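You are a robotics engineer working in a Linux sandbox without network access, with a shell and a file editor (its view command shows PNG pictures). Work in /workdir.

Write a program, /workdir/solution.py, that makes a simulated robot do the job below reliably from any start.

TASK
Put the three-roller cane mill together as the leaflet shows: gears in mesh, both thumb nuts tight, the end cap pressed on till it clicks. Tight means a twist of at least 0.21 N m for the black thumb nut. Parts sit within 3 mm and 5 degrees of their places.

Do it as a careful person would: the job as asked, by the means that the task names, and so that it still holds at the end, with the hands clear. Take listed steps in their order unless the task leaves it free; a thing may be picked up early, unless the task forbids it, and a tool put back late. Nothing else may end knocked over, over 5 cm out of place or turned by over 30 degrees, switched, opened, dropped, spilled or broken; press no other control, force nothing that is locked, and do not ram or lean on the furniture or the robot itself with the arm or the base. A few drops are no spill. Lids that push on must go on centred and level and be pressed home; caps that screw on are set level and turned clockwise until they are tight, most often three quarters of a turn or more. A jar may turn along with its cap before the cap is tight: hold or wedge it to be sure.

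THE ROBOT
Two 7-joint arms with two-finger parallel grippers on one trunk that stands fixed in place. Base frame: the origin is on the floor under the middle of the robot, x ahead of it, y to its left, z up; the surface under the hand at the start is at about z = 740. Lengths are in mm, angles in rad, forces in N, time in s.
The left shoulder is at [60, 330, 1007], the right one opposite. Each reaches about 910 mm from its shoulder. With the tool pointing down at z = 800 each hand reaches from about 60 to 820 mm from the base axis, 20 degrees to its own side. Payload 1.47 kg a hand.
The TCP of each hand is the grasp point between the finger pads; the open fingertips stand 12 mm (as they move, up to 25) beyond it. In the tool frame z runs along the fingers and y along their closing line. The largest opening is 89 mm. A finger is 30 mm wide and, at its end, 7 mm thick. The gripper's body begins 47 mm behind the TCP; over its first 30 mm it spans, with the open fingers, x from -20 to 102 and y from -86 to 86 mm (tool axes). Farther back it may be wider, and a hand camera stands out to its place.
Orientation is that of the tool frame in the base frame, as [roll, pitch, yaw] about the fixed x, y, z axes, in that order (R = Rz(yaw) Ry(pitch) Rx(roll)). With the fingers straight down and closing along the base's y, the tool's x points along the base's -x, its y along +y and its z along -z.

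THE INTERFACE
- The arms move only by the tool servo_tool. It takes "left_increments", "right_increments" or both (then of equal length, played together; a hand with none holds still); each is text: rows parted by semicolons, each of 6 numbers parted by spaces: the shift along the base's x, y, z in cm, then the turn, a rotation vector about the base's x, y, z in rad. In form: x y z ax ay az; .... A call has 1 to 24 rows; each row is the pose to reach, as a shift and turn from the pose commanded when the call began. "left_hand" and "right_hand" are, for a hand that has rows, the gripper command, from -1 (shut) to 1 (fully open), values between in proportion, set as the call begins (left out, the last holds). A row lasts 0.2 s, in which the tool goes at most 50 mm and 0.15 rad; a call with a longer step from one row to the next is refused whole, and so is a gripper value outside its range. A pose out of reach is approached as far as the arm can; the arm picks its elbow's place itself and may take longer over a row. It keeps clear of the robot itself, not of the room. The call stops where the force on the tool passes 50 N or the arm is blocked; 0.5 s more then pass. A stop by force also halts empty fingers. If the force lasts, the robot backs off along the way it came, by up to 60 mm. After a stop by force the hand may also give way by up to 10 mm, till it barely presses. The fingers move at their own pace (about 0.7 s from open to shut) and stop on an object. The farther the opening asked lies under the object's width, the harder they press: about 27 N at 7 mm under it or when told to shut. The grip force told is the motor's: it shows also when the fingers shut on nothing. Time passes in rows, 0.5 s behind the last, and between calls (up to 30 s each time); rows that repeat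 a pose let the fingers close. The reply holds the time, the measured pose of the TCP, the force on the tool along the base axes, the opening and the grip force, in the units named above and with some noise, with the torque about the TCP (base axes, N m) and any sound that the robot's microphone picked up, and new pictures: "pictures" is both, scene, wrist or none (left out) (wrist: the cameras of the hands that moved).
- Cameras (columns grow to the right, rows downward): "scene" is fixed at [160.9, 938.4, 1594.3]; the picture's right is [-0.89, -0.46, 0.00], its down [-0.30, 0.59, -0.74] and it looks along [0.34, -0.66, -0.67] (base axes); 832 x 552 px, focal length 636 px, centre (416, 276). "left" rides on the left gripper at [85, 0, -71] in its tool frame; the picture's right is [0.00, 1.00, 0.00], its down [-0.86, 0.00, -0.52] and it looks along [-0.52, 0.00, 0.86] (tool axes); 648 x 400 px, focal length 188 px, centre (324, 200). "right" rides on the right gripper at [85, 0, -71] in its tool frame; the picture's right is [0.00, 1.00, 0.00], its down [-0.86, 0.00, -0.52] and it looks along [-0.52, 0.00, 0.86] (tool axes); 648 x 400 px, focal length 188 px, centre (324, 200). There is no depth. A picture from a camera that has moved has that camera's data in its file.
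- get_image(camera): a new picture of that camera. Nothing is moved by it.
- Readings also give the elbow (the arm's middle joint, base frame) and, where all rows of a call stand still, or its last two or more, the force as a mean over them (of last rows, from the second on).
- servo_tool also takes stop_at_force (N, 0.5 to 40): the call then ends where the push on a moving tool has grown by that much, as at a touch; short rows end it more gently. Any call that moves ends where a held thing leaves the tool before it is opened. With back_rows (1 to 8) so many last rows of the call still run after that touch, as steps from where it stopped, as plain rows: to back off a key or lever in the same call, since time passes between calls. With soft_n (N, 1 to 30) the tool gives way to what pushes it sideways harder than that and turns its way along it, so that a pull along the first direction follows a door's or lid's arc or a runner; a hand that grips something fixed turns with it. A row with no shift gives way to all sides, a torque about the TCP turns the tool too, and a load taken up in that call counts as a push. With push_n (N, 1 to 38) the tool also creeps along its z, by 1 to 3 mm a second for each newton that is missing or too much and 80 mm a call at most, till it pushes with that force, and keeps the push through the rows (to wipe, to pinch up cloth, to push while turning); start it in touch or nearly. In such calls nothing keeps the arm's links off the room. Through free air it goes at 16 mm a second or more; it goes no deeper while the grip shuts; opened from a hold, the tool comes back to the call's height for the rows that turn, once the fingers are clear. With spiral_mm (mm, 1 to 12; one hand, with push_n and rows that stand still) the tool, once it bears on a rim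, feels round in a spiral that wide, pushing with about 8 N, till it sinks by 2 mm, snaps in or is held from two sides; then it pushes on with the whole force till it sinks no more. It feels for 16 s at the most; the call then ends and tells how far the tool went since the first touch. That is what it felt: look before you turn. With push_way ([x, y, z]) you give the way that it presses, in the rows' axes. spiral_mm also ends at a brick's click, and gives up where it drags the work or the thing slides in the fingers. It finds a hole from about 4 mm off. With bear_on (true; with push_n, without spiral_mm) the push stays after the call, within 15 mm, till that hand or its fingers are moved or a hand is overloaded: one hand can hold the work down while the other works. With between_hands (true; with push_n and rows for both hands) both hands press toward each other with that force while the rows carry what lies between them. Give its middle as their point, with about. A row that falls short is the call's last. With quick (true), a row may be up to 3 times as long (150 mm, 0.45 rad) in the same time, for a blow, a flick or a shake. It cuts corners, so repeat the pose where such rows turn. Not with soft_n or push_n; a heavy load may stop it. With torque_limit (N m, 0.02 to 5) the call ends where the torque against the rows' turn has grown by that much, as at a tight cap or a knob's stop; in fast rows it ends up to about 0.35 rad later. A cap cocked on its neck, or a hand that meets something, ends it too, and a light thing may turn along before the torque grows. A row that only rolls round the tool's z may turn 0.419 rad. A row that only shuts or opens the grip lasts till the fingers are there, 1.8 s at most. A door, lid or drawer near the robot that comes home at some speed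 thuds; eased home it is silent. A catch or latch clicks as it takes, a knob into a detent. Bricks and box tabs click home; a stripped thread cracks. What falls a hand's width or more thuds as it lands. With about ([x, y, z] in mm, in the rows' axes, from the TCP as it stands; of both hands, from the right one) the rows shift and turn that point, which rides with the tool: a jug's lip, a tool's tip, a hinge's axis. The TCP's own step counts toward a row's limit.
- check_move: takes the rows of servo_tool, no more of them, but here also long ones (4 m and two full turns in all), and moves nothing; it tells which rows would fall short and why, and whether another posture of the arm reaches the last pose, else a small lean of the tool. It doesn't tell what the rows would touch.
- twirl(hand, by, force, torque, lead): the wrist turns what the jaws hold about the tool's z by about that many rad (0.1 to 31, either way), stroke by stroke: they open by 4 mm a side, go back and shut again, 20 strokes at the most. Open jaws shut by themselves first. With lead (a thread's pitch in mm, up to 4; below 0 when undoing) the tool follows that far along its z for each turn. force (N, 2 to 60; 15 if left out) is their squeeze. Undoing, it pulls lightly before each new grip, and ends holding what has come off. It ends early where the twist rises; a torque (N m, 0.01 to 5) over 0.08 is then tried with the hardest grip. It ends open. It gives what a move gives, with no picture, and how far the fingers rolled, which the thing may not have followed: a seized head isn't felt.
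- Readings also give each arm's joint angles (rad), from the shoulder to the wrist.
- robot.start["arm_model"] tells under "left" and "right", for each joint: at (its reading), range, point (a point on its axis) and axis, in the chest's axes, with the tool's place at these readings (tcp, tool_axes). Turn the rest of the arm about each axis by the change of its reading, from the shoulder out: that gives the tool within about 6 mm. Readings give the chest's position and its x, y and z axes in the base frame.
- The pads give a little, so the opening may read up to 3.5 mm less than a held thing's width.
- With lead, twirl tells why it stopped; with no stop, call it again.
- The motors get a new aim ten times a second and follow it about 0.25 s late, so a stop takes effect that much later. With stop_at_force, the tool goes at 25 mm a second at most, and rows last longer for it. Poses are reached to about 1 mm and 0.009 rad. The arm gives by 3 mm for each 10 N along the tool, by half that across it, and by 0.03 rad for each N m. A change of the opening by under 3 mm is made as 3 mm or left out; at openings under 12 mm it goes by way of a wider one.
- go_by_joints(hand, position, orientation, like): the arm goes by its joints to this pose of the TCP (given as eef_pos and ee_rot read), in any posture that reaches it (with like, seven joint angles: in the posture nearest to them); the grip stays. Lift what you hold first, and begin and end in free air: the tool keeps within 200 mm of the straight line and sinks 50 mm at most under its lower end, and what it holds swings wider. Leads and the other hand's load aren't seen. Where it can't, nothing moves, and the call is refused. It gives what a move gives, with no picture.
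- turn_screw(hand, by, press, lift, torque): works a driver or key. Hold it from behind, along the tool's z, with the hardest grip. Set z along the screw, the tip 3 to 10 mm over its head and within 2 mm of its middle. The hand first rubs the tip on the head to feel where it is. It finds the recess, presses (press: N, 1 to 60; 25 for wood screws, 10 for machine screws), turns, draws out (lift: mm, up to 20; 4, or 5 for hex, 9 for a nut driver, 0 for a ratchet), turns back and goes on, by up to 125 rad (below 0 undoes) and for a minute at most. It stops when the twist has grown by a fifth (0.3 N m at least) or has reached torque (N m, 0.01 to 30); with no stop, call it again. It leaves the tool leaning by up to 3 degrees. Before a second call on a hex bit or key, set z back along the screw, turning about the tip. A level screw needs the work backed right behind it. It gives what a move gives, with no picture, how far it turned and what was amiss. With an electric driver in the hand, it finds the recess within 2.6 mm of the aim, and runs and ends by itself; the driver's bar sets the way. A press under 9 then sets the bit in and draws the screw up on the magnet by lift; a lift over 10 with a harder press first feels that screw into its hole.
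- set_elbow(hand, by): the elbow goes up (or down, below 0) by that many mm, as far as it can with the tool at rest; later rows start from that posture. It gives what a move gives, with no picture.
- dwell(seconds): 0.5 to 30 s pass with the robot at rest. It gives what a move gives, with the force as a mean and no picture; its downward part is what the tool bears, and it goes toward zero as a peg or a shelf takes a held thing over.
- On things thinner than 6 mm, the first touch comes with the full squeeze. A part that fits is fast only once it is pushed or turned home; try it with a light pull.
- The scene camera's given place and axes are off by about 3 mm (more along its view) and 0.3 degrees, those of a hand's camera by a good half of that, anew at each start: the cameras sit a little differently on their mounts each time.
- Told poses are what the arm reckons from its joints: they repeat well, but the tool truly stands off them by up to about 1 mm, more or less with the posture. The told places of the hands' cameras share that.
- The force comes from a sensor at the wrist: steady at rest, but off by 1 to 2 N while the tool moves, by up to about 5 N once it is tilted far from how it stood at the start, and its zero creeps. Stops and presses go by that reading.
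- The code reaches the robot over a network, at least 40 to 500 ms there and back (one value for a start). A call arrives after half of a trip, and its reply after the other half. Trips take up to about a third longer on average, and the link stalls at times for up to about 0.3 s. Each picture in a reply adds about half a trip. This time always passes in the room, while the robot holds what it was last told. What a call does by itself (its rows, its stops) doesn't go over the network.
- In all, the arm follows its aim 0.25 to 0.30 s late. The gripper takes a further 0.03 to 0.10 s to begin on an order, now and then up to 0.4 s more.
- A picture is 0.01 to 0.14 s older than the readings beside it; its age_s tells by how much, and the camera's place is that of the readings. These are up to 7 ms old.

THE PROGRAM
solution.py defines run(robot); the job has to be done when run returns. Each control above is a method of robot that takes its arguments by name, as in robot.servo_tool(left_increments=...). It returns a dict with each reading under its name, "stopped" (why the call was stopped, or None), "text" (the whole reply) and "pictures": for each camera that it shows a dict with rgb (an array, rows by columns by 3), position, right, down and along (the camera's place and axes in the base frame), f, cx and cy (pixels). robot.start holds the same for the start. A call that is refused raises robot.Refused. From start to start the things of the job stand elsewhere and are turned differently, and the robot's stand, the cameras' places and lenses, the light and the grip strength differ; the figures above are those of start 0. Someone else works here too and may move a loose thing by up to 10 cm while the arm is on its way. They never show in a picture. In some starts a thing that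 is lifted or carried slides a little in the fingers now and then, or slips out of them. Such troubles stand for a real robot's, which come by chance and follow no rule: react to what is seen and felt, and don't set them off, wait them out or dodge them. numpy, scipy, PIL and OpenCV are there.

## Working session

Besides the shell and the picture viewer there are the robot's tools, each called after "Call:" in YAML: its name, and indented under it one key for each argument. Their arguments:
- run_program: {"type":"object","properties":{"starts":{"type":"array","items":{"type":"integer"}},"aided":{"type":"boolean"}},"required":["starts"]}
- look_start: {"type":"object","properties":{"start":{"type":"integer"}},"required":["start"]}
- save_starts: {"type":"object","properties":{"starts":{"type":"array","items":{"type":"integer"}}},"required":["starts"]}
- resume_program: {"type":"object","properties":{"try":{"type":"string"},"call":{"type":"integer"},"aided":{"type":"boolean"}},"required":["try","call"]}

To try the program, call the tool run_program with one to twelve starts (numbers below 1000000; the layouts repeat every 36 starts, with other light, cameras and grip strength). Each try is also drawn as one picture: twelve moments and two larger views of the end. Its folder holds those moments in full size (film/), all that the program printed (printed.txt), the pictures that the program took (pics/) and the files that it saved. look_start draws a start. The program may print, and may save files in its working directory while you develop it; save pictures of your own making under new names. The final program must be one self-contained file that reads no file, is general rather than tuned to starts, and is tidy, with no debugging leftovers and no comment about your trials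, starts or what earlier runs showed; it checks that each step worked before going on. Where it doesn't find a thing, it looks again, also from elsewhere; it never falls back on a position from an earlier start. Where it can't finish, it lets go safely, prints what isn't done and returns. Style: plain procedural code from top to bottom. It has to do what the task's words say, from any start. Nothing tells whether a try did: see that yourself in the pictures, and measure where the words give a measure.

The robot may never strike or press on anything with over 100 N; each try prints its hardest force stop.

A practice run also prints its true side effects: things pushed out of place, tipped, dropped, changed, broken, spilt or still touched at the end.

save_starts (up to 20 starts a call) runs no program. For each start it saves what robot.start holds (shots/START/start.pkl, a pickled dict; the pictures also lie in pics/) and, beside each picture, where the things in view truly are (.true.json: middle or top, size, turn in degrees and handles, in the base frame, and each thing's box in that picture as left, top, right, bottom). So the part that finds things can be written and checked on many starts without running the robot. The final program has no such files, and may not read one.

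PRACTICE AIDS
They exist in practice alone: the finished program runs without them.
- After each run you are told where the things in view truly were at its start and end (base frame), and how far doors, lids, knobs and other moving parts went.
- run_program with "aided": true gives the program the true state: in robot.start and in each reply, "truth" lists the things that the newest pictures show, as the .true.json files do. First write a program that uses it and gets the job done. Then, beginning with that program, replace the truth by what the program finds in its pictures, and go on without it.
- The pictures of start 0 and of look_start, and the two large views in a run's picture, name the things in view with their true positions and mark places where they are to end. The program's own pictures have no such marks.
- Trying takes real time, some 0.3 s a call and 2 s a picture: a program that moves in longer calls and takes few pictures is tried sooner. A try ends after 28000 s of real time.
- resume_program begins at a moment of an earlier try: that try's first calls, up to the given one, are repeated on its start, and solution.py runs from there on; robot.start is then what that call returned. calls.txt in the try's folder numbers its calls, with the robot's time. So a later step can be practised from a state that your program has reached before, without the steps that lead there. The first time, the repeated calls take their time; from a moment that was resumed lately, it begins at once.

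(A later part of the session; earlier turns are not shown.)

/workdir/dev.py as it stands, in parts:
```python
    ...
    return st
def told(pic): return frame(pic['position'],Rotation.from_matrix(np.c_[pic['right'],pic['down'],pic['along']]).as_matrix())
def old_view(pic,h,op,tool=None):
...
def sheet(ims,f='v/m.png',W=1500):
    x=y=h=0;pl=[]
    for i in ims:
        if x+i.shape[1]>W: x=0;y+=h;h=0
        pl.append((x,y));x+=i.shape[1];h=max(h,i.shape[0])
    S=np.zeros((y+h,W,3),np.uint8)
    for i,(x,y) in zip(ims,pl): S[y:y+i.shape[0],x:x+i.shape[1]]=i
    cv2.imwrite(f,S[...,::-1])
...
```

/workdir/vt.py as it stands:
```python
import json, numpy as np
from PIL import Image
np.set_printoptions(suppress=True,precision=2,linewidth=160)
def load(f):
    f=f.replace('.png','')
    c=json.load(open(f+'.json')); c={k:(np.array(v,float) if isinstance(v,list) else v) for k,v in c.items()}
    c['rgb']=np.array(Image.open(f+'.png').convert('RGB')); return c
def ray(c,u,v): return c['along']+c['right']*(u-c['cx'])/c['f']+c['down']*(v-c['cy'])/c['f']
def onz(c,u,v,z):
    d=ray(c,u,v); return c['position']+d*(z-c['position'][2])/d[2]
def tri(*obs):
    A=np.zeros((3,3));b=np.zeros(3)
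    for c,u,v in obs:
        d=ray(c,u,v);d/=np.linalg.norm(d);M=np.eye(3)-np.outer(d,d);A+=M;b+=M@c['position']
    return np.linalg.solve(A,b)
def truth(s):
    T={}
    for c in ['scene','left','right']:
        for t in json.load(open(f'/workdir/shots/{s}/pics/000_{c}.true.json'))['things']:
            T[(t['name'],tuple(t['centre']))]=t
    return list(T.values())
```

View /workdir/runs/035_start109/film/02_144s.png

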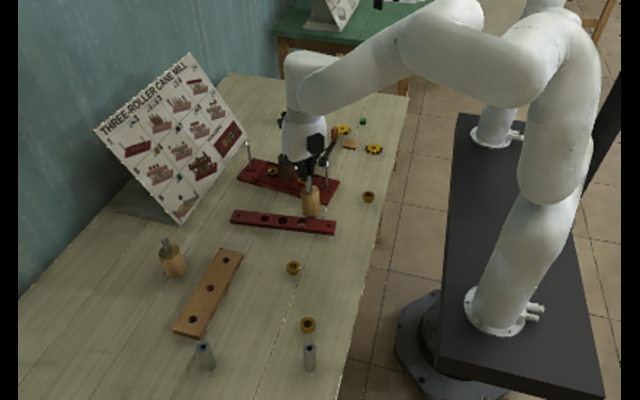

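```bash
cd /workdir; sed -n 76,150p runs/035_start109/calls.txt | tr '\n' ';'; cat > /tmp/a.py <<'E'
from dev import *
d='runs/035_start109/pics/'
ims=[]
fs=sorted(glob.glob(d+'*_left.png'),key=lambda p:int(p.split('/')[-1].split('_')[0]))
fs=[f for f in fs if 49<=int(f.split('/')[-1].split('_')[0])<=145]
for f in fs:
    n=f.split('/')[-1][:-4]
    im=cv2.imread(f)[...,::-1].copy()
    j=json.load(open(f[:-4]+'.json'))
    print(n,{k:j[k] for k in j if k in('position','along','clock')})
    im=cv2.resize(im,None,fx=.46,fy=.46,interpolation=cv2.INTER_AREA)
    cv2.putText(im,n,(5,15),0,.5,(255,255,0),1); ims.append(im)
sheet(ims,W=1500)
E
./py /tmp/a.py
```

```text
76 272.1 s servo_tool;77 273.5 s servo_tool;78 273.8 s get_image;79 276.9 s servo_tool;80 277.4 s get_image;81 280.4 s servo_tool;82 280.8 s get_image;83 299.2 s servo_tool;84 299.5 s get_image;85 302.4 s servo_tool;86 302.8 s get_image;87 305.8 s servo_tool;88 306.1 s get_image;89 323.5 s servo_tool;90 323.9 s get_image;91 327.0 s servo_tool;92 327.3 s get_image;93 330.4 s servo_tool;94 330.8 s get_image;95 354.9 s servo_tool;96 355.2 s get_image;97 358.8 s servo_tool;98 359.2 s get_image;99 363.4 s servo_tool;100 365.5 s servo_tool;101 365.8 s get_image;102 367.5 s servo_tool;103 374.9 s servo_tool;104 379.5 s servo_tool;105 379.9 s get_image;106 382.1 s servo_tool;107 385.4 s servo_tool;108 385.7 s get_image;109 388.2 s servo_tool;110 391.2 s servo_tool;111 392.6 s servo_tool;112 394.1 s servo_tool;113 394.4 s get_image;114 397.9 s servo_tool;115 398.3 s get_image;116 401.2 s servo_tool;117 407.1 s servo_tool;118 411.9 s servo_tool;119 412.2 s get_image;120 417.1 s servo_tool;121 423.0 s servo_tool;122 423.3 s get_image;123 428.0 s servo_tool;124 428.3 s get_image;125 432.5 s servo_tool;126 432.8 s get_image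;127 443.0 s servo_tool;128 447.5 s servo_tool;129 447.8 s get_image;130 452.2 s servo_tool;131 452.6 s get_image;132 456.9 s servo_tool;133 457.2 s get_image;134 463.2 s servo_tool;135 469.3 s servo_tool;136 469.6 s get_image;137 474.4 s servo_tool;138 474.7 s get_image;139 479.4 s servo_tool;140 479.8 s get_image;141 484.8 s servo_tool;142 485.1 s get_image;143 490.1 s servo_tool;144 490.4 s get_image;145 494.7 s servo_tool;146 495.0 s get_image;147 517.3 s servo_tool;148 518.5 s servo_tool;149 518.8 s get_image;150 522.0 s servo_tool;049_left {'position': [550.1, 466.0, 1000.8], 'along': [-0.3652, 0.3667, -0.8557]}
051_left {'position': [593.0, 394.5, 964.1], 'along': [-0.2612, 0.4439, -0.8572]}
055_left {'position': [592.4, 393.9, 913.8], 'along': [-0.2561, 0.4502, -0.8554]}
069_left {'position': [582.4, 131.3, 1149.4], 'along': [-0.2936, -0.0013, -0.9559]}
072_left {'position': [642.1, 421.5, 1150.6], 'along': [-0.2849, -0.0037, -0.9585]}
074_left {'position': [561.4, 669.3, 1149.6], 'along': [-0.2888, 0.0055, -0.9573]}
087_left {'position': [387.3, 39.2, 1069.5], 'along': [-0.2239, 0.185, -0.9569]}
089_left {'position': [671.0, 183.0, 1069.8], 'along': [-0.2376, 0.1661, -0.957]}
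091_left {'position': [400.7, 350.9, 1070.2], 'along': [-0.2814, -0.0044, -0.9596]}
094_left {'position': [731.5, 483.1, 1070.0], 'along': [-0.2841, -0.0581, -0.957]}
096_left {'position': [396.4, 702.2, 1070.1], 'along': [-0.2215, -0.1876, -0.957]}
098_left {'position': [634.4, 752.3, 1069.8], 'along': [-0.2524, -0.1402, -0.9574]}
102_left {'position': [428.9, 122.9, 939.8], 'along': [-0.3987, 0.3352, -0.8537]}
104_left {'position': [381.0, 64.8, 939.8], 'along': [-0.3964, 0.3281, -0.8575]}
106_left {'position': [334.3, 7.6, 939.7], 'along': [-0.4003, 0.3235, -0.8574]}
109_left {'position': [399.9, 546.7, 939.7], 'along': [-0.4803, -0.1933, -0.8555]}
111_left {'position': [427.4, 476.6, 939.5], 'along': [-0.4802, -0.193, -0.8556]}
113_left {'position': [455.1, 407.2, 939.6], 'along': [-0.4803, -0.1933, -0.8555]}
116_left {'position': [499.0, 422.8, 945.6], 'along': [-0.5129, -0.024, -0.8581]}
118_left {'position': [501.9, 347.1, 945.9], 'along': [-0.5128, -0.021, -0.8582]}
120_left {'position': [505.5, 272.9, 944.8], 'along': [-0.5206, -0.0229, -0.8536]}
123_left {'position': [760.6, 422.2, 1000.5], 'along': [-0.2763, -0.0743, -0.9582]}
125_left {'position': [823.7, 438.7, 985.7], 'along': [-0.2769, -0.0749, -0.958]}
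128_left {'position': [823.1, 439.0, 935.8], 'along': [-0.2772, -0.0744, -0.9579]}
133_left {'position': [567.8, 57.1, 1091.1], 'along': [-0.2738, 0.1057, -0.956]}
136_left {'position': [623.3, 34.3, 974.9], 'along': [-0.2825, 0.1159, -0.9522]}
141_left {'position': [631.2, 33.4, 998.9], 'along': [-0.2914, 0.1128, -0.95]}
144_left {'position': [542.5, -8.2, 996.3], 'along': [-0.2888, 0.1127, -0.9507]}
```

View /workdir/v/m.png

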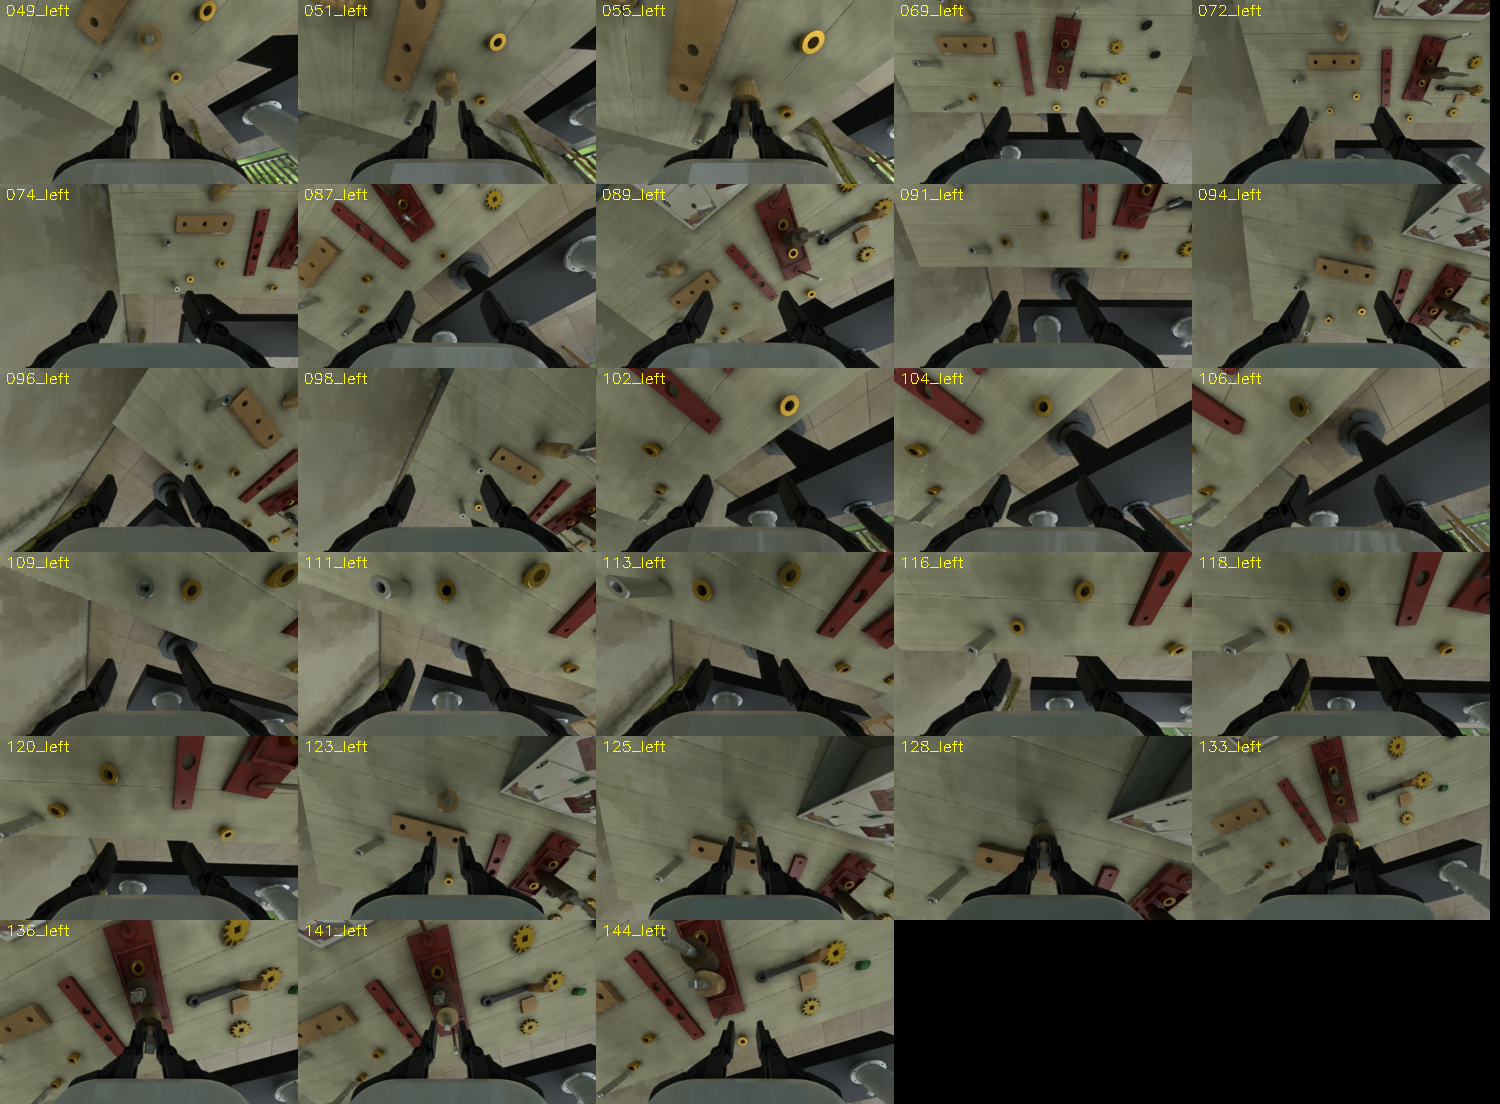

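```bash
cd /workdir; cat > /tmp/a.py <<'E'
from dev import *
ims=[]
for s in range(100,109):
    d=f'runs/035_start{s}/pics/'
    fs=sorted([f for f in glob.glob(d+'*.png') if 'scene' not in f],key=lambda p:int(p.split('/')[-1].split('_')[0]))
    f=fs[-1]
    im=cv2.imread(f)[...,::-1].copy()
    im=(255*(im/255)**.75).astype(np.uint8)
    im=im[0:300,124:524]
    im=cv2.resize(im,None,fx=1.25,fy=1.25,interpolation=cv2.INTER_CUBIC)
    cv2.putText(im,f'{s} '+f.split('/')[-1],(5,18),0,.6,(255,255,0),2); ims.append(im)
sheet(ims,W=1500)
ims=[]
for s in range(100,109):
    f=sorted(glob.glob(f'runs/035_start{s}/film/11_*.png'))[0]
    im=cv2.imread(f)[...,::-1].copy()
    im=(255*(im/255)**.8).astype(np.uint8)
    im=im[40:400,60:460]
    im=cv2.resize(im,None,fx=1.25,fy=1.25,interpolation=cv2.INTER_CUBIC)
    cv2.putText(im,f'{s} '+f.split('/')[-1],(5,18),0,.6,(255,255,0),2); ims.append(im)
sheet(ims,f='v/m2.png',W=1500)
E
./py /tmp/a.py; for s in 100 101 102 103 104 105 106 107 108; do echo "== $s"; cat runs/035_start$s/printed.txt; done
```

```text
== 100
The mill is together.
== 101
Trying again: the dark roller slipped out of the fingers
Trying again: the bush slipped out of the fingers
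Trying again: the fingers missed the bush
Trying again: the bush slipped out of the fingers
Trying again: the nut can be neither taken nor slid
Trying again: the nut can be neither taken nor slid
Trying again: the nut can be neither taken nor slid
Trying again: the nut can be neither taken nor slid
Trying again: the nut can be neither taken nor slid
Trying again: the nut is not where it was
Trying again: the gear slipped out of the fingers
The mill is together.
== 102
Trying again: the plate is not where it was
The mill is together.
== 103
Trying again: the bush is not where it was
The mill is together.
== 104
The mill is together.
== 105
The mill is together.
== 106
Trying again: the pale roller slipped out of the fingers
Trying again: the pale roller slipped out of the fingers
The mill is together.
== 107
Trying again: the bush slipped out of the fingers
Trying again: the nut slipped out of the fingers
The mill is together.
== 108
Trying again: the pillar is not where it was
Trying again: the pillar slipped out of the fingers
Trying again: the bush slipped out of the fingers
Trying again: the nut is not where it was
Trying again: the gear slipped out of the fingers
The mill is together.
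```

View /workdir/v/m.png

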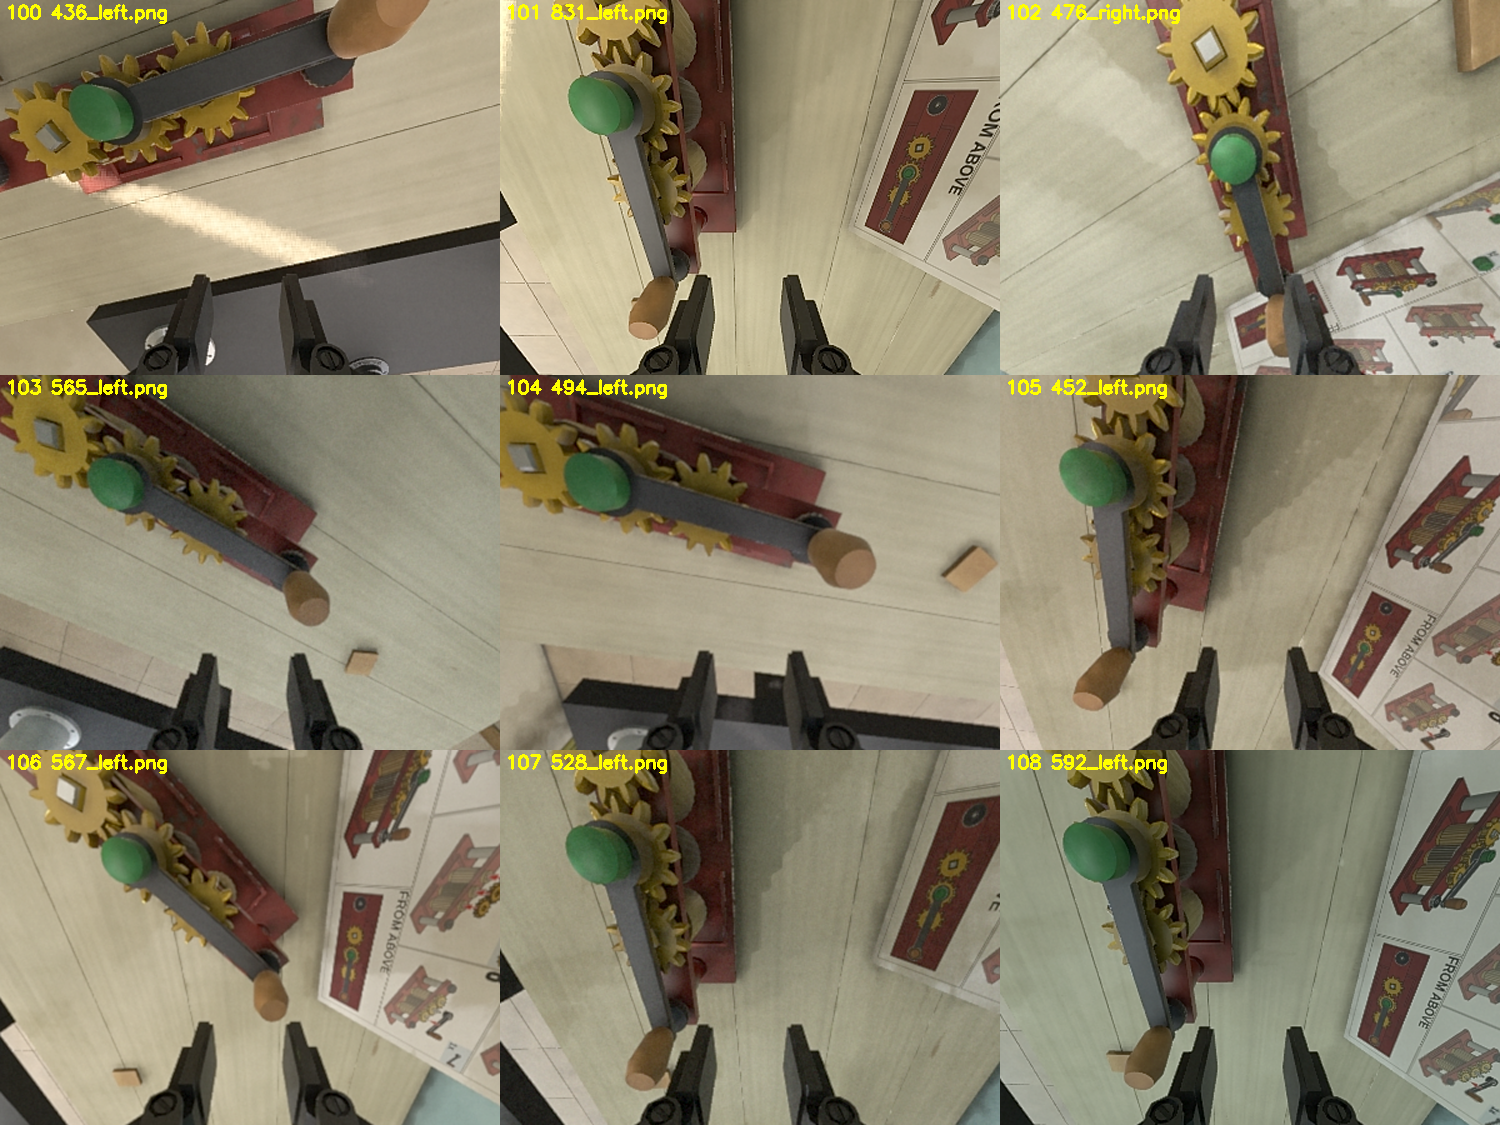

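View /workdir/v/m2.png

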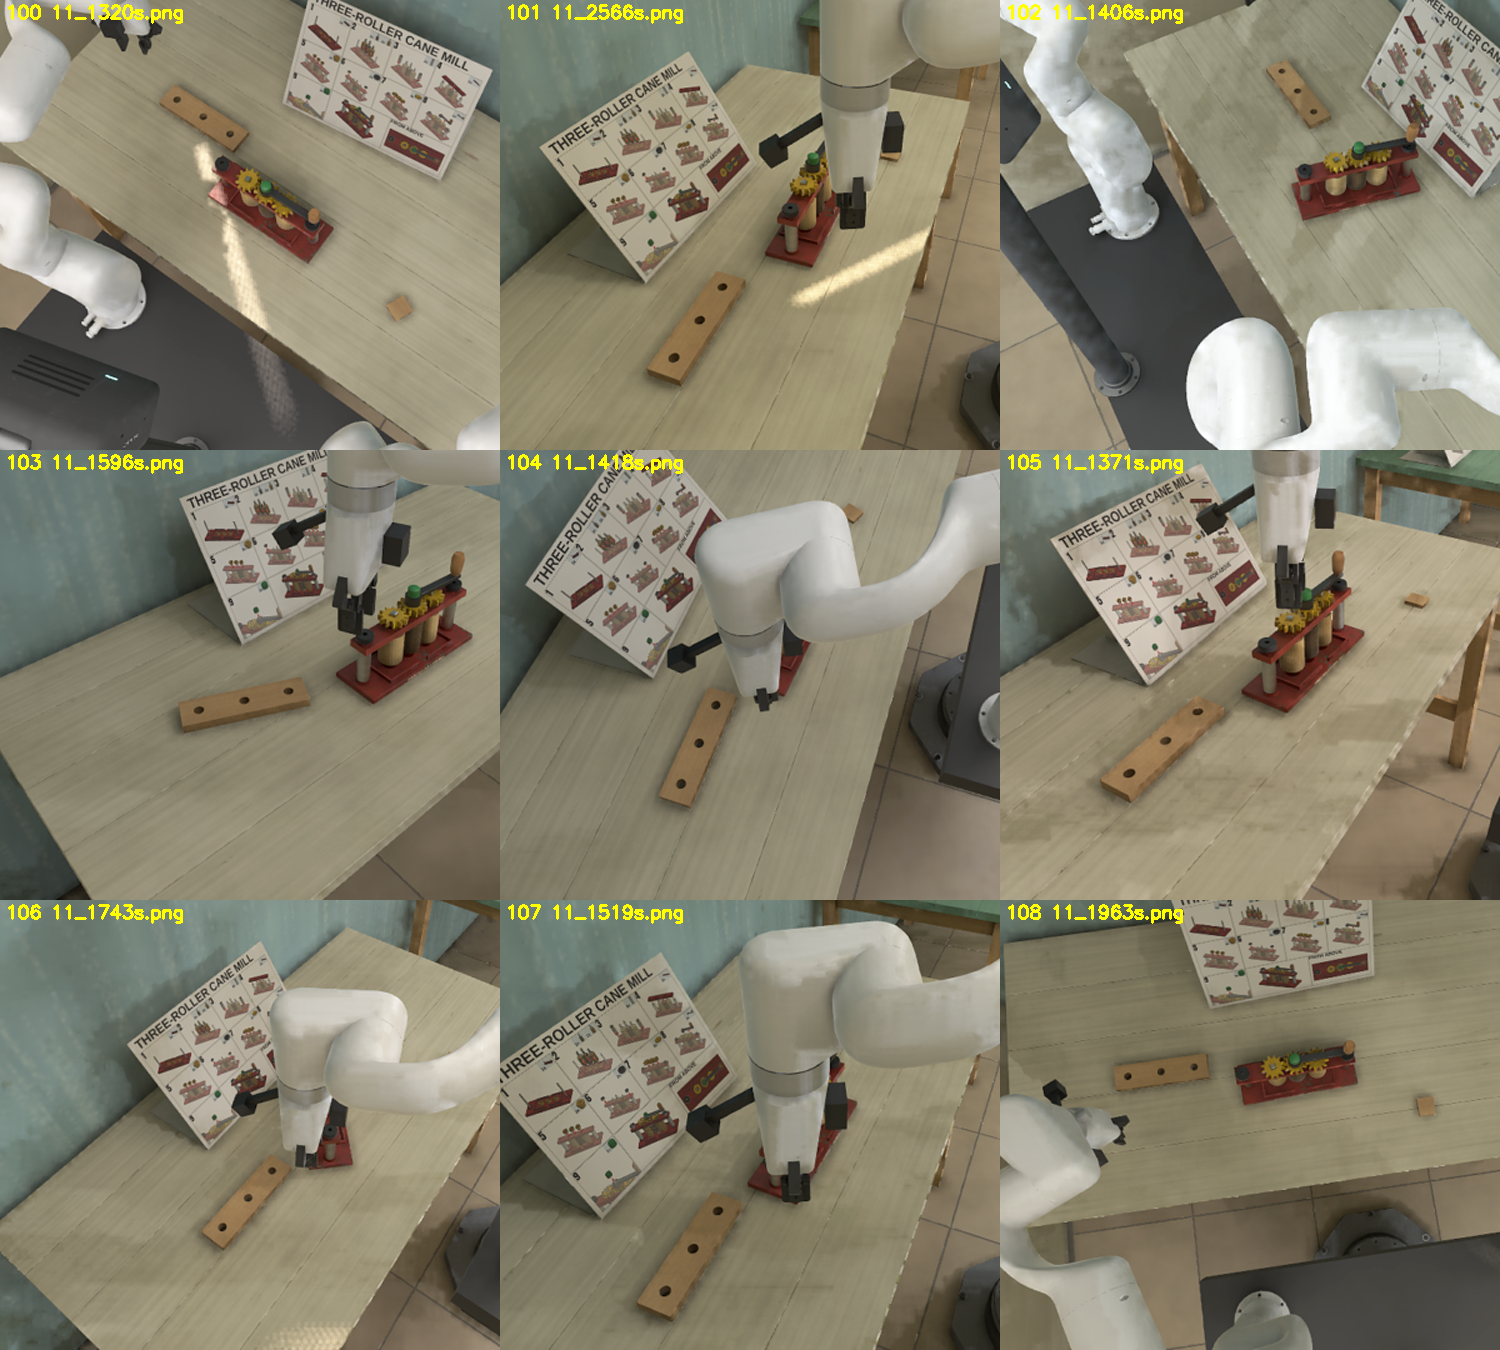

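```bash
cd /workdir; cat > /tmp/a.py <<'E'
from dev import *
d='runs/035_start107/pics/'
fs=sorted([f for f in glob.glob(d+'*.png') if 'scene' not in f],key=lambda p:int(p.split('/')[-1].split('_')[0]))
ims=[]
for f in fs[-24:]:
    im=cv2.imread(f)[...,::-1].copy()
    im=(255*(im/255)**.7).astype(np.uint8)
    im=cv2.resize(im,None,fx=.57,fy=.57,interpolation=cv2.INTER_AREA)
    cv2.putText(im,f.split('/')[-1],(5,15),0,.5,(255,255,0),1); ims.append(im)
sheet(ims,W=1500)
E
./py /tmp/a.py; grep -n "neither taken" -B45 -A25 solution.py | sed -n 1,140p; grep -n twirl runs/035_start101/calls.txt
```

```text
1676-            via = frame(start[:3, 3] + shift * [1, 1, sinking], goal[:3, :3])
1677-            path = [frame(start[:3, 3] + (via - start)[:3, 3] * k, rot(turn * k) @ start[:3, :3])
1678-                    for k in np.linspace(0, 1, 12)]
1679-            if clearance(points, path, grown(height_map(), 8)).min() > 5 and spare_reach(hand, via) > 0:
1680-                go_along(hand, [via, via], [goal, goal], 30)
1681-                return
1682-    travel(hand, goal, opening)
1683-
1684-
1685-def hand_over(hand, **facts):
1686-    """Counts the held part among the things on the table again. Returns it."""
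1687-    held, ARMS[hand]['held'] = ARMS[hand]['held'], None
1688-    THINGS.append(dict(kind=held['kind'], pose=tool(hand) @ held['grip'], **facts))
1689-    return THINGS[-1]
1690-
1691-
1692-def withdraw(hand, width):
1693-    """Opens the fingers from a width and draws them up."""
1694-    follow(hand, [tool(hand)] * 2, opening=width + SPARE_OPENING)
1695-    follow(hand, [raised(hand, tool(hand), tool(hand)[2, 3] + 50)], 20)
1696-
1697-
1698-def set_down(hand):
1699-    """Puts the held part down on a clear spot of the table, and looks how it has come to rest."""
1700-    held = ARMS[hand]['held']
1701-    spot = best_spot(hand, held['hold'], held['kind'], height_map())[1]
1702-    if spot is None:
1703-        raise RuntimeError('there is no room to put the %s down' % held['kind'])
1704-    travel(hand, shifted(spot @ inv(held['hold']['grip']), UP * 25))
1705-    fit_held(hand, look(hand))
1706-    if not carry_to(hand, shifted(spot, UP * 6), stop_at_force=8):
1707-        carry_to(hand, shifted(spot, -UP * 16), 1.0, stop_at_force=3)
1708-    thing = hand_over(hand)
1709-    withdraw(hand, held['width'])
1710-    view = look_from_above(hand, apply(spot, SHAPES[held['kind']]['middle']), 180, None, 60)
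1711-    forget(thing)
1712-    find(held['kind'], [view], [spot])
1713-    if lacking(held['kind']):
1714-        raise RuntimeError('the %s is not where it was left' % held['kind'])
1715-
1716-
1717-def slide_out(thing):
1718-    """Slides a thing that no hand can take over the table, under shut fingertips."""
1719-    by = best_slide(thing)
1720-    if by is None:
1721:        rule_out(thing, 'can be neither taken nor slid')
1722-    _, hand, pose = best_press(thing, by)
1723-    make_way(hand)
1724-    travel(hand, shifted(pose, UP * 25), 0)
1725-    view = look(hand)
1726-    if colour_match(SHAPES[thing['kind']], thing['pose'], [view], bodies(thing)) is not None:
1727-        locate(thing, [view], 3, 0.05)
1728-    if not follow(hand, [shifted(pose, -UP * 10)], 3, stop_at_force=3):
1729-        raise RuntimeError('the fingers missed the %s' % thing['kind'])
1730-    stopped = follow(hand, [tool(hand)] * 10 + [shifted(tool(hand), by)], 8, push_n=10, push_way=[0, 0, -1])
1731-    follow(hand, [raised(hand, tool(hand), tool(hand)[2, 3] + 30)], 10)
1732-    if stopped:
1733-        raise RuntimeError('the %s does not slide' % thing['kind'])
1734-    thing['pose'] = shifted(thing['pose'], by)
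1735-
1736-
1737-# ---------------------------------------------------------------- fitting parts
1738-
1739-def carry_to(hand, pose, step=5.0, **options):
1740-    """Moves the held part to a pose."""
1741-    return follow(hand, [pose @ inv(ARMS[hand]['held']['grip'])], step, **options)
1742-
1743-
1744-def aim(hand, kind, x):
1745-    """Brings the held part over its seat, measuring both. A pale roller comes down well clear of the dark one."""
1746-    held, keyed = ARMS[hand]['held'], kind in ('gear', 'crank')
415:415 1335.6 s twirl
416:416 1398.1 s twirl
417:417 1422.4 s twirl
550:550 1961.4 s twirl
551:551 2022.4 s twirl
552:552 2047.0 s twirl
```

View /workdir/v/m.png

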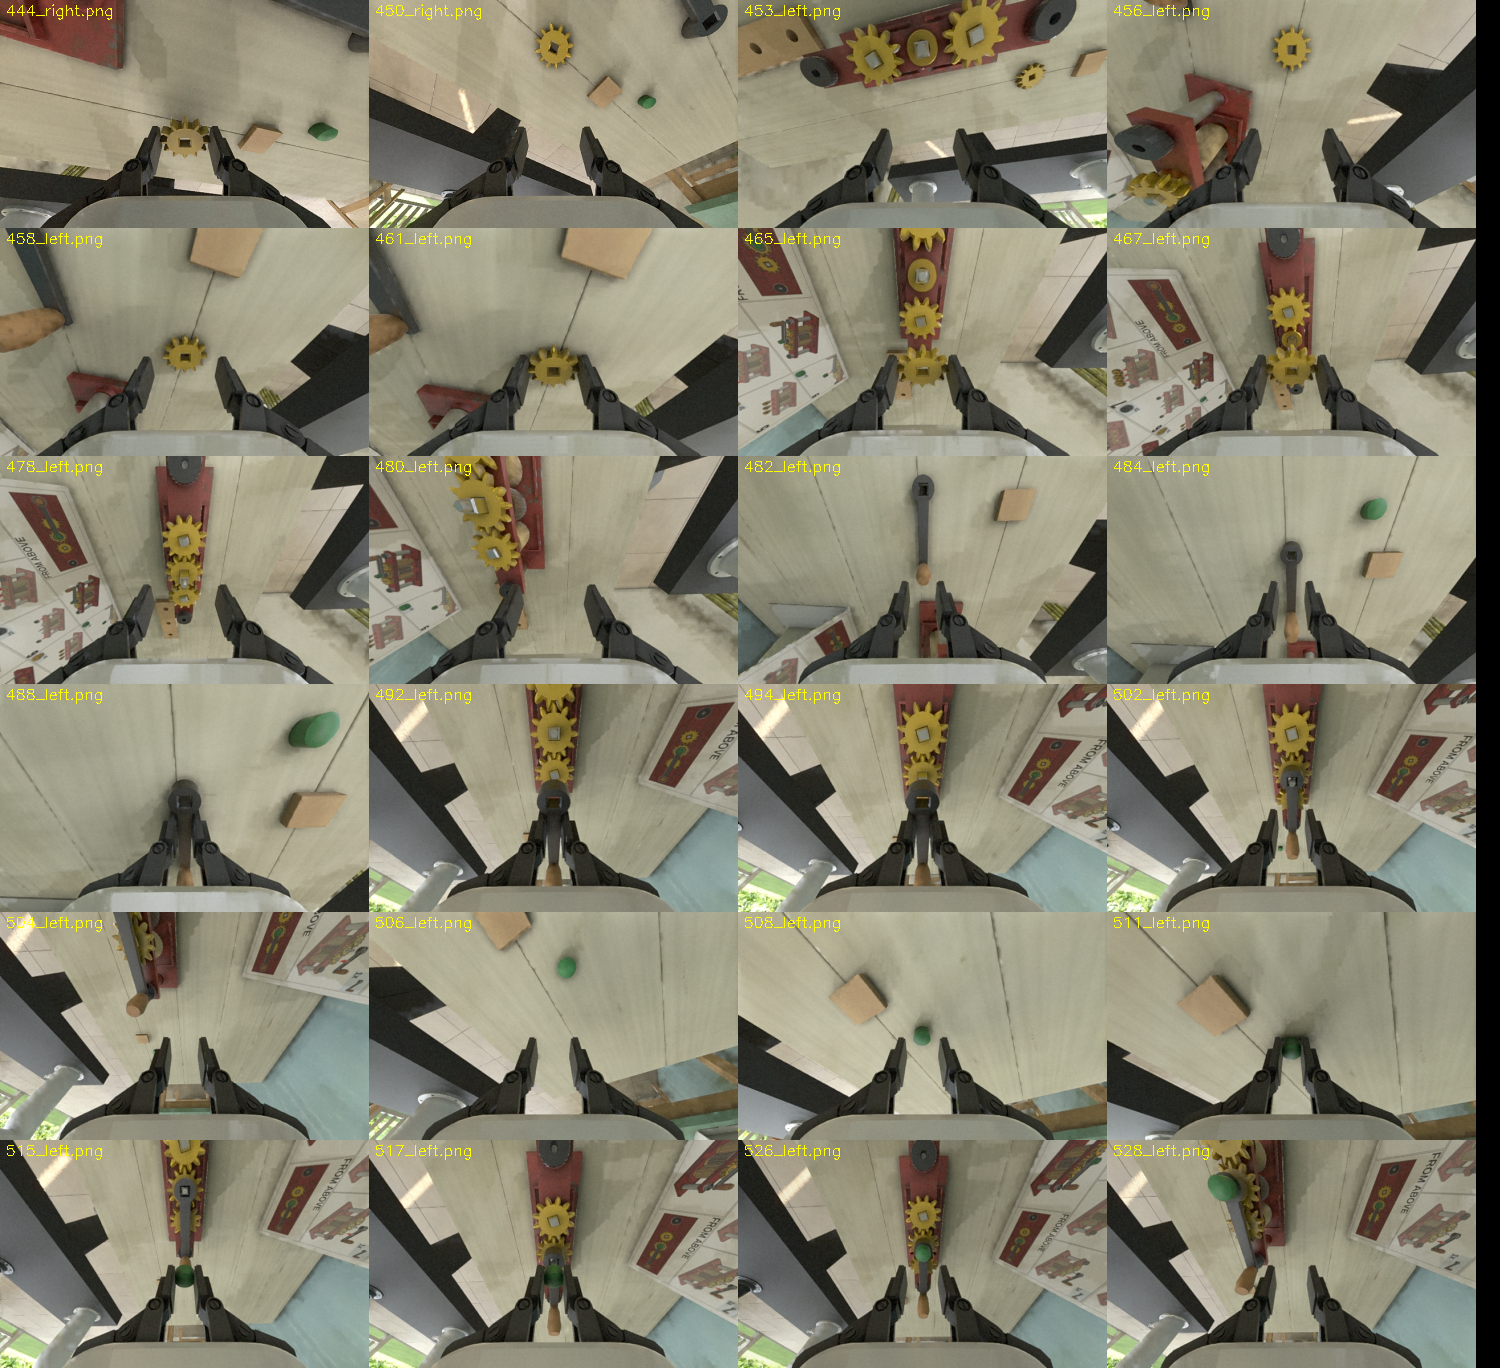

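```bash
cd /workdir; sed -n 415,552p runs/035_start101/calls.txt | awk '{printf "%s:%s:%s ", $1,$2,substr($4,1,3)}'; cat > /tmp/a.py <<'E'
from dev import *
d='runs/035_start101/pics/'
num=lambda p:int(p.split('/')[-1].split('_')[0])
fs=sorted([f for f in glob.glob(d+'*.png') if 'scene' not in f],key=num)
print(len(fs),[num(f) for f in fs][-130:])
E
./py /tmp/a.py; grep -n "def rule_out" -A22 solution.py; grep -n "def best_slide" -A40 solution.py
```

```text
415:1335.6:twi 416:1398.1:twi 417:1422.4:twi 418:1423.4:ser 419:1424.7:ser 420:1424.8:get 421:1427.9:ser 422:1428.1:get 423:1434.8:ser 424:1435.0:get 425:1450.3:ser 426:1455.3:ser 427:1460.4:ser 428:1460.5:get 429:1465.3:ser 430:1470.9:ser 431:1471.1:get 432:1475.2:ser 433:1475.4:get 434:1479.3:ser 435:1479.5:get 436:1490.5:ser 437:1490.6:get 438:1507.1:ser 439:1512.2:ser 440:1517.3:ser 441:1517.4:get 442:1522.4:ser 443:1527.6:ser 444:1527.7:get 445:1531.8:ser 446:1532.0:get 447:1535.9:ser 448:1536.1:get 449:1546.9:ser 450:1548.0:ser 451:1548.1:get 452:1563.5:ser 453:1568.6:ser 454:1573.2:ser 455:1573.4:get 456:1578.0:ser 457:1583.5:ser 458:1583.6:get 459:1587.7:ser 460:1587.8:get 461:1591.8:ser 462:1592.0:get 463:1603.2:ser 464:1603.4:get 465:1618.0:ser 466:1623.1:ser 467:1628.1:ser 468:1628.3:get 469:1633.3:ser 470:1639.0:ser 471:1639.1:get 472:1643.4:ser 473:1643.5:get 474:1647.5:ser 475:1647.8:get 476:1659.6:ser 477:1660.5:ser 478:1660.6:get 479:1675.8:ser 480:1680.9:ser 481:1686.0:ser 482:1686.2:get 483:1691.1:ser 484:1696.1:ser 485:1696.2:get 486:1700.5:ser 487:1700.6:get 488:1704.5:ser 489:1704.7:get 490:1713.3:ser 491:1720.0:ser 492:1723.1:ser 493:1723.2:get 494:1731.1:ser 495:1736.6:ser 496:1739.3:ser 497:1739.4:get 498:1744.8:ser 499:1750.0:ser 500:1750.2:get 501:1754.9:ser 502:1760.2:ser 503:1760.4:get 504:1764.8:ser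 505:1764.9:get 506:1768.7:ser 507:1768.9:get 508:1805.8:ser 509:1807.8:ser 510:1808.0:get 511:1812.8:ser 512:1815.8:ser 513:1817.3:ser 514:1821.8:ser 515:1822.0:get 516:1827.5:ser 517:1827.8:get 518:1834.2:ser 519:1835.3:ser 520:1835.5:get 521:1837.0:ser 522:1843.6:ser 523:1846.1:ser 524:1846.2:get 525:1847.8:ser 526:1850.5:ser 527:1851.7:ser 528:1853.0:ser 529:1855.8:ser 530:1856.0:get 531:1859.9:ser 532:1860.0:get 533:1864.6:ser 534:1864.7:get 535:1871.5:ser 536:1873.1:ser 537:1873.2:get 538:1874.6:ser 539:1881.4:ser 540:1882.3:ser 541:1882.5:get 542:1885.3:ser 543:1885.4:get 544:1888.1:ser 545:1888.9:ser 546:1890.9:ser 547:1894.5:ser 548:1897.2:ser 549:1898.6:ser 550:1961.4:twi 551:2022.4:twi 552:2047.0:twi 243 [397, 399, 401, 403, 406, 409, 412, 414, 419, 421, 427, 429, 432, 437, 443, 447, 450, 453, 456, 458, 472, 474, 476, 480, 483, 485, 487, 489, 494, 497, 499, 501, 504, 508, 511, 514, 516, 518, 522, 525, 527, 529, 532, 537, 540, 542, 544, 548, 552, 555, 558, 561, 563, 566, 571, 573, 576, 580, 586, 589, 591, 594, 598, 600, 613, 615, 617, 621, 623, 626, 630, 636, 640, 642, 644, 647, 651, 653, 661, 663, 665, 669, 671, 674, 678, 684, 688, 690, 692, 695, 701, 704, 706, 708, 710, 713, 715, 718, 721, 723, 732, 734, 736, 739, 741, 744, 748, 754, 758, 760, 762, 765, 769, 772, 780, 782, 785, 787, 790, 795, 797, 805, 807, 809, 811, 814, 818, 820, 829, 831]
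1585:def rule_out(thing, why):
1586-    """Drops a find that has come to nothing, so that others go first from now on."""
1587-    forget(thing)
1588-    NOW['missed'].append(thing)
1589-    raise RuntimeError('the %s %s' % (thing['kind'], why))
1590-
1591-
1592-def moved_lengthwise(shape, pose, view, others):
1593-    """Whether a long thing that lies fits a view better at another place along its own length."""
1594-    along = pose[:3, 0] if shape['period'] else pose[:3, 2]
1595-    if shape['radius'] < 40 or abs(along[2]) > 0.5:
1596-        return False
1597-    fits = [settle(shape, shifted(pose, by * along), [view], others, 7, 0.05) for by in steps(100, 14)]
1598-    rival = max(likeness(shape, fit, [view], others) for fit in fits if norm((fit - pose)[:3, 3]) > 9)
1599-    return rival > likeness(shape, pose, [view], others) + 0.03
1600-
1601-
1602-def locate(thing, views, reach, swing):
1603-    """Fits a loose thing in close views; the last of them has to show it.
1604-
1605-    Which way up a squat part rests is judged anew, unless more views than these have told it before.
1606-    """
1607-    shape, others = SHAPES[thing['kind']], bodies(thing)
1345:def best_slide(thing):
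1346-    """The shift that best gets a thing to where it can be taken, or else toward the builder's easy reach; or None."""
1347-    rooms, best = room_maps(height_map(thing)), (np.inf, None)
1348-    for by in free_slides(thing):
1349-        moved = dict(thing, pose=shifted(thing['pose'], by))
1350-        cost = 40 + abs(norm((moved['pose'][:3, 3] - ARMS[builder()]['shoulder'])[:2]) - 500) / 10
1351-        for hold in HOLDS[thing['kind']]:
1352-            if landings(hold, thing['kind']) and hold['cost'] < min(cost, best[0]):
1353-                cost = min(cost, *(hold['cost'] + 4 * (hand != builder()) + best_pick(hand, hold, moved, rooms)[0]
1354-                                   for hand in HANDS))
1355-        if cost + norm(by) / 30 < best[0]:
1356-            best = min(best, (cost + norm(by) / 30 + best_press(thing, by)[0], by), key=lambda b: b[0])
1357-    return best[1]
1358-
1359-
1360-# ---------------------------------------------------------------- keeping track of things
1361-
1362-# Where the hands look at the table from: first high up, then lower and from other sides.
1363-LOOKOUTS = [
1364-    [('right', 570, -130, 1060, 0), ('left', 540, 110, 1060, 0), ('left', 600, 400, 1060, 0),
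1365-     ('left', 520, 650, 1060, 0)],
1366-    [('right', 380, -200, 980, 0), ('right', 650, -300, 980, 0), ('right', 640, -40, 980, 0.6),
1367-     ('left', 360, 60, 980, -0.7), ('left', 640, 200, 980, -0.6), ('left', 360, 330, 980, 0),
1368-     ('left', 690, 450, 980, 0.2), ('left', 370, 640, 980, 0.7), ('left', 600, 700, 980, 0.5)],
1369-]
1370-
1371-
1372-def take_stock(views):
1373-    """Fits the known things to the views anew, and finds those that have moved or aren't known."""
1374-    for thing in THINGS[:]:
1375-        shape, others = SHAPES[thing['kind']], bodies(thing)
1376-        chosen = best_views(shape, thing['pose'], views, others, 3)
1377-        if thing['kind'] == 'bed':
1378-            fit_mill(chosen)
1379-        elif 'seat' not in thing and chosen:
1380-            thing['pose'] = settle(shape, thing['pose'], chosen, others)
1381-            if likeness(shape, thing['pose'], chosen, others) < 0.7 * LEAST_LIKENESS[thing['kind']]:
1382-                forget(thing)
1383-    for kind in SHAPES:
1384-        if lacking(kind):
1385-            find(kind, views)
```

```bash
cd /workdir; cat > /tmp/a.py <<'E'
from dev import *
d='runs/035_start101/pics/'
num=lambda p:int(p.split('/')[-1].split('_')[0])
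fs=sorted([f for f in glob.glob(d+'*.png') if 'scene' not in f],key=num)
fs=[f for f in fs if 480<=num(f)<=680]
ims=[]
for f in fs:
    im=cv2.imread(f)[...,::-1].copy()
    im=(255*(im/255)**.7).astype(np.uint8)
    im=cv2.resize(im,None,fx=.385,fy=.385,interpolation=cv2.INTER_AREA)
    cv2.putText(im,f.split('/')[-1],(5,15),0,.5,(255,255,0),1); ims.append(im)
sheet(ims,W=1500)
print(len(fs))
E
./py /tmp/a.py; sed -n 1385,1470p solution.py
```

```text
62
            find(kind, views)
    for crank in loose():
        if crank['kind'] == 'crank' and lacking('block') and lean_of(crank['pose']) < 0.06:
            # A crank that lies level rests on the block, and hides it.
            x, y, _ = apply(crank['pose'], [108, 0, 0])
            THINGS.append(dict(kind='block', pose=upright(x, y, TABLE, yaw_of(crank['pose']))))


def survey(views):
    """Looks over the whole table, and again from nearer if anything is missing; each survey from other places.

    A part that is needed now is then sought on top of other things. At last even a faint likeness is taken for it,
    as it is looked at closely before it is picked up.
    """
    aside = 30 * min(NOW['surveys'], 1) * heading(2.4 * NOW['surveys'])
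    NOW['surveys'] += 1
    for lookouts in LOOKOUTS:
        for hand, x, y, z, yaw in lookouts:
            make_way(hand)
            poses = [raised(hand, frame(aside + (x, y, z), hand_turn(yaw, 0.25)), z + up) for up in range(0, 150, 20)]
            travel(hand, first_free(hand, poses, FULL_OPENING), FULL_OPENING)
            views.append(look(hand))
        take_stock(views)
        if not any(lacking(kind) for kind in SHAPES if kind != 'block'):
            break
    for kind in ('bed', 'leaflet'):
        if lacking(kind):
            raise RuntimeError('the %s is not found' % kind)
    if 'table' not in NOW:
        NOW.update(table=table_extent(), front=min(middle_of(thing)[0] for thing in THINGS) - 70)
    for kind in dict(next_step()):
        for place in perches(kind, views) if lacking(kind) else ():
            if find_perched(kind, place, views_round(kind, place)):
                break
        if lacking(kind):
            find(kind, views, sure=0.65)


def views_round(kind, place):
    """Close views from three sides of a place where there may be a part."""
    hand = handiest(place)
    make_way(hand)
    turn, height = hand_turn(outward(hand, place)), 105 + SHAPES[kind]['radius']
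    return [look_from_above(hand, place + aside * turn[:, 1], height, turn, FULL_OPENING) for aside in (-75, 0, 75)]


def find_perched(kind, place, views, least=0.0):
    """Adds to THINGS a part that lies anyhow at a place, if the views show that likeness. Returns whether they do."""
    shape, others = SHAPES[kind], bodies()
    pose = fit_anyhow(shape, place, views, others)
    if likeness(shape, pose, views, others) < max(least, 0.35) or clashes(shape, pose, others):
        return False
    THINGS.append(dict(kind=kind, pose=pose, perched=True))
    return True


def reconsider(thing):
    """Looks whether a thing that keeps being missed rests on something else."""
    shape = SHAPES[thing['kind']]
    place = marks_of(shape, thing['pose'])[0][1].mean(0)
    views = views_round(thing['kind'], place)
    forget(thing)
    on_table = likeness(shape, settle(shape, thing['pose'], views, bodies()), views, bodies())
    if not find_perched(thing['kind'], place, views, on_table + 0.05):
        THINGS.append(thing)


def review(view):
    """Finds those loose things again that a close view shows to have gone from their places."""
    gone = []
    for thing in loose():
        if norm((thing['pose'][:3, 3] - view['eye'])[:2]) < 230 and thing['kind'] != 'leaflet':
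            match = colour_match(SHAPES[thing['kind']], thing['pose'], [view], bodies(thing))
            if match is not None and match < 0.1:
                gone.append(thing)
    for thing in gone:
        forget(thing)
        find(thing['kind'], [view])
        if lacking(thing['kind']):
            THINGS.append(thing)


def mill_shape():
    """The bed with the parts that are fitted to it, as one shape; those that turn only hide things."""
    solids, lines = list(SHAPES['bed']['solids']), list(SHAPES['bed']['lines'])
    for thing in fitted():
```

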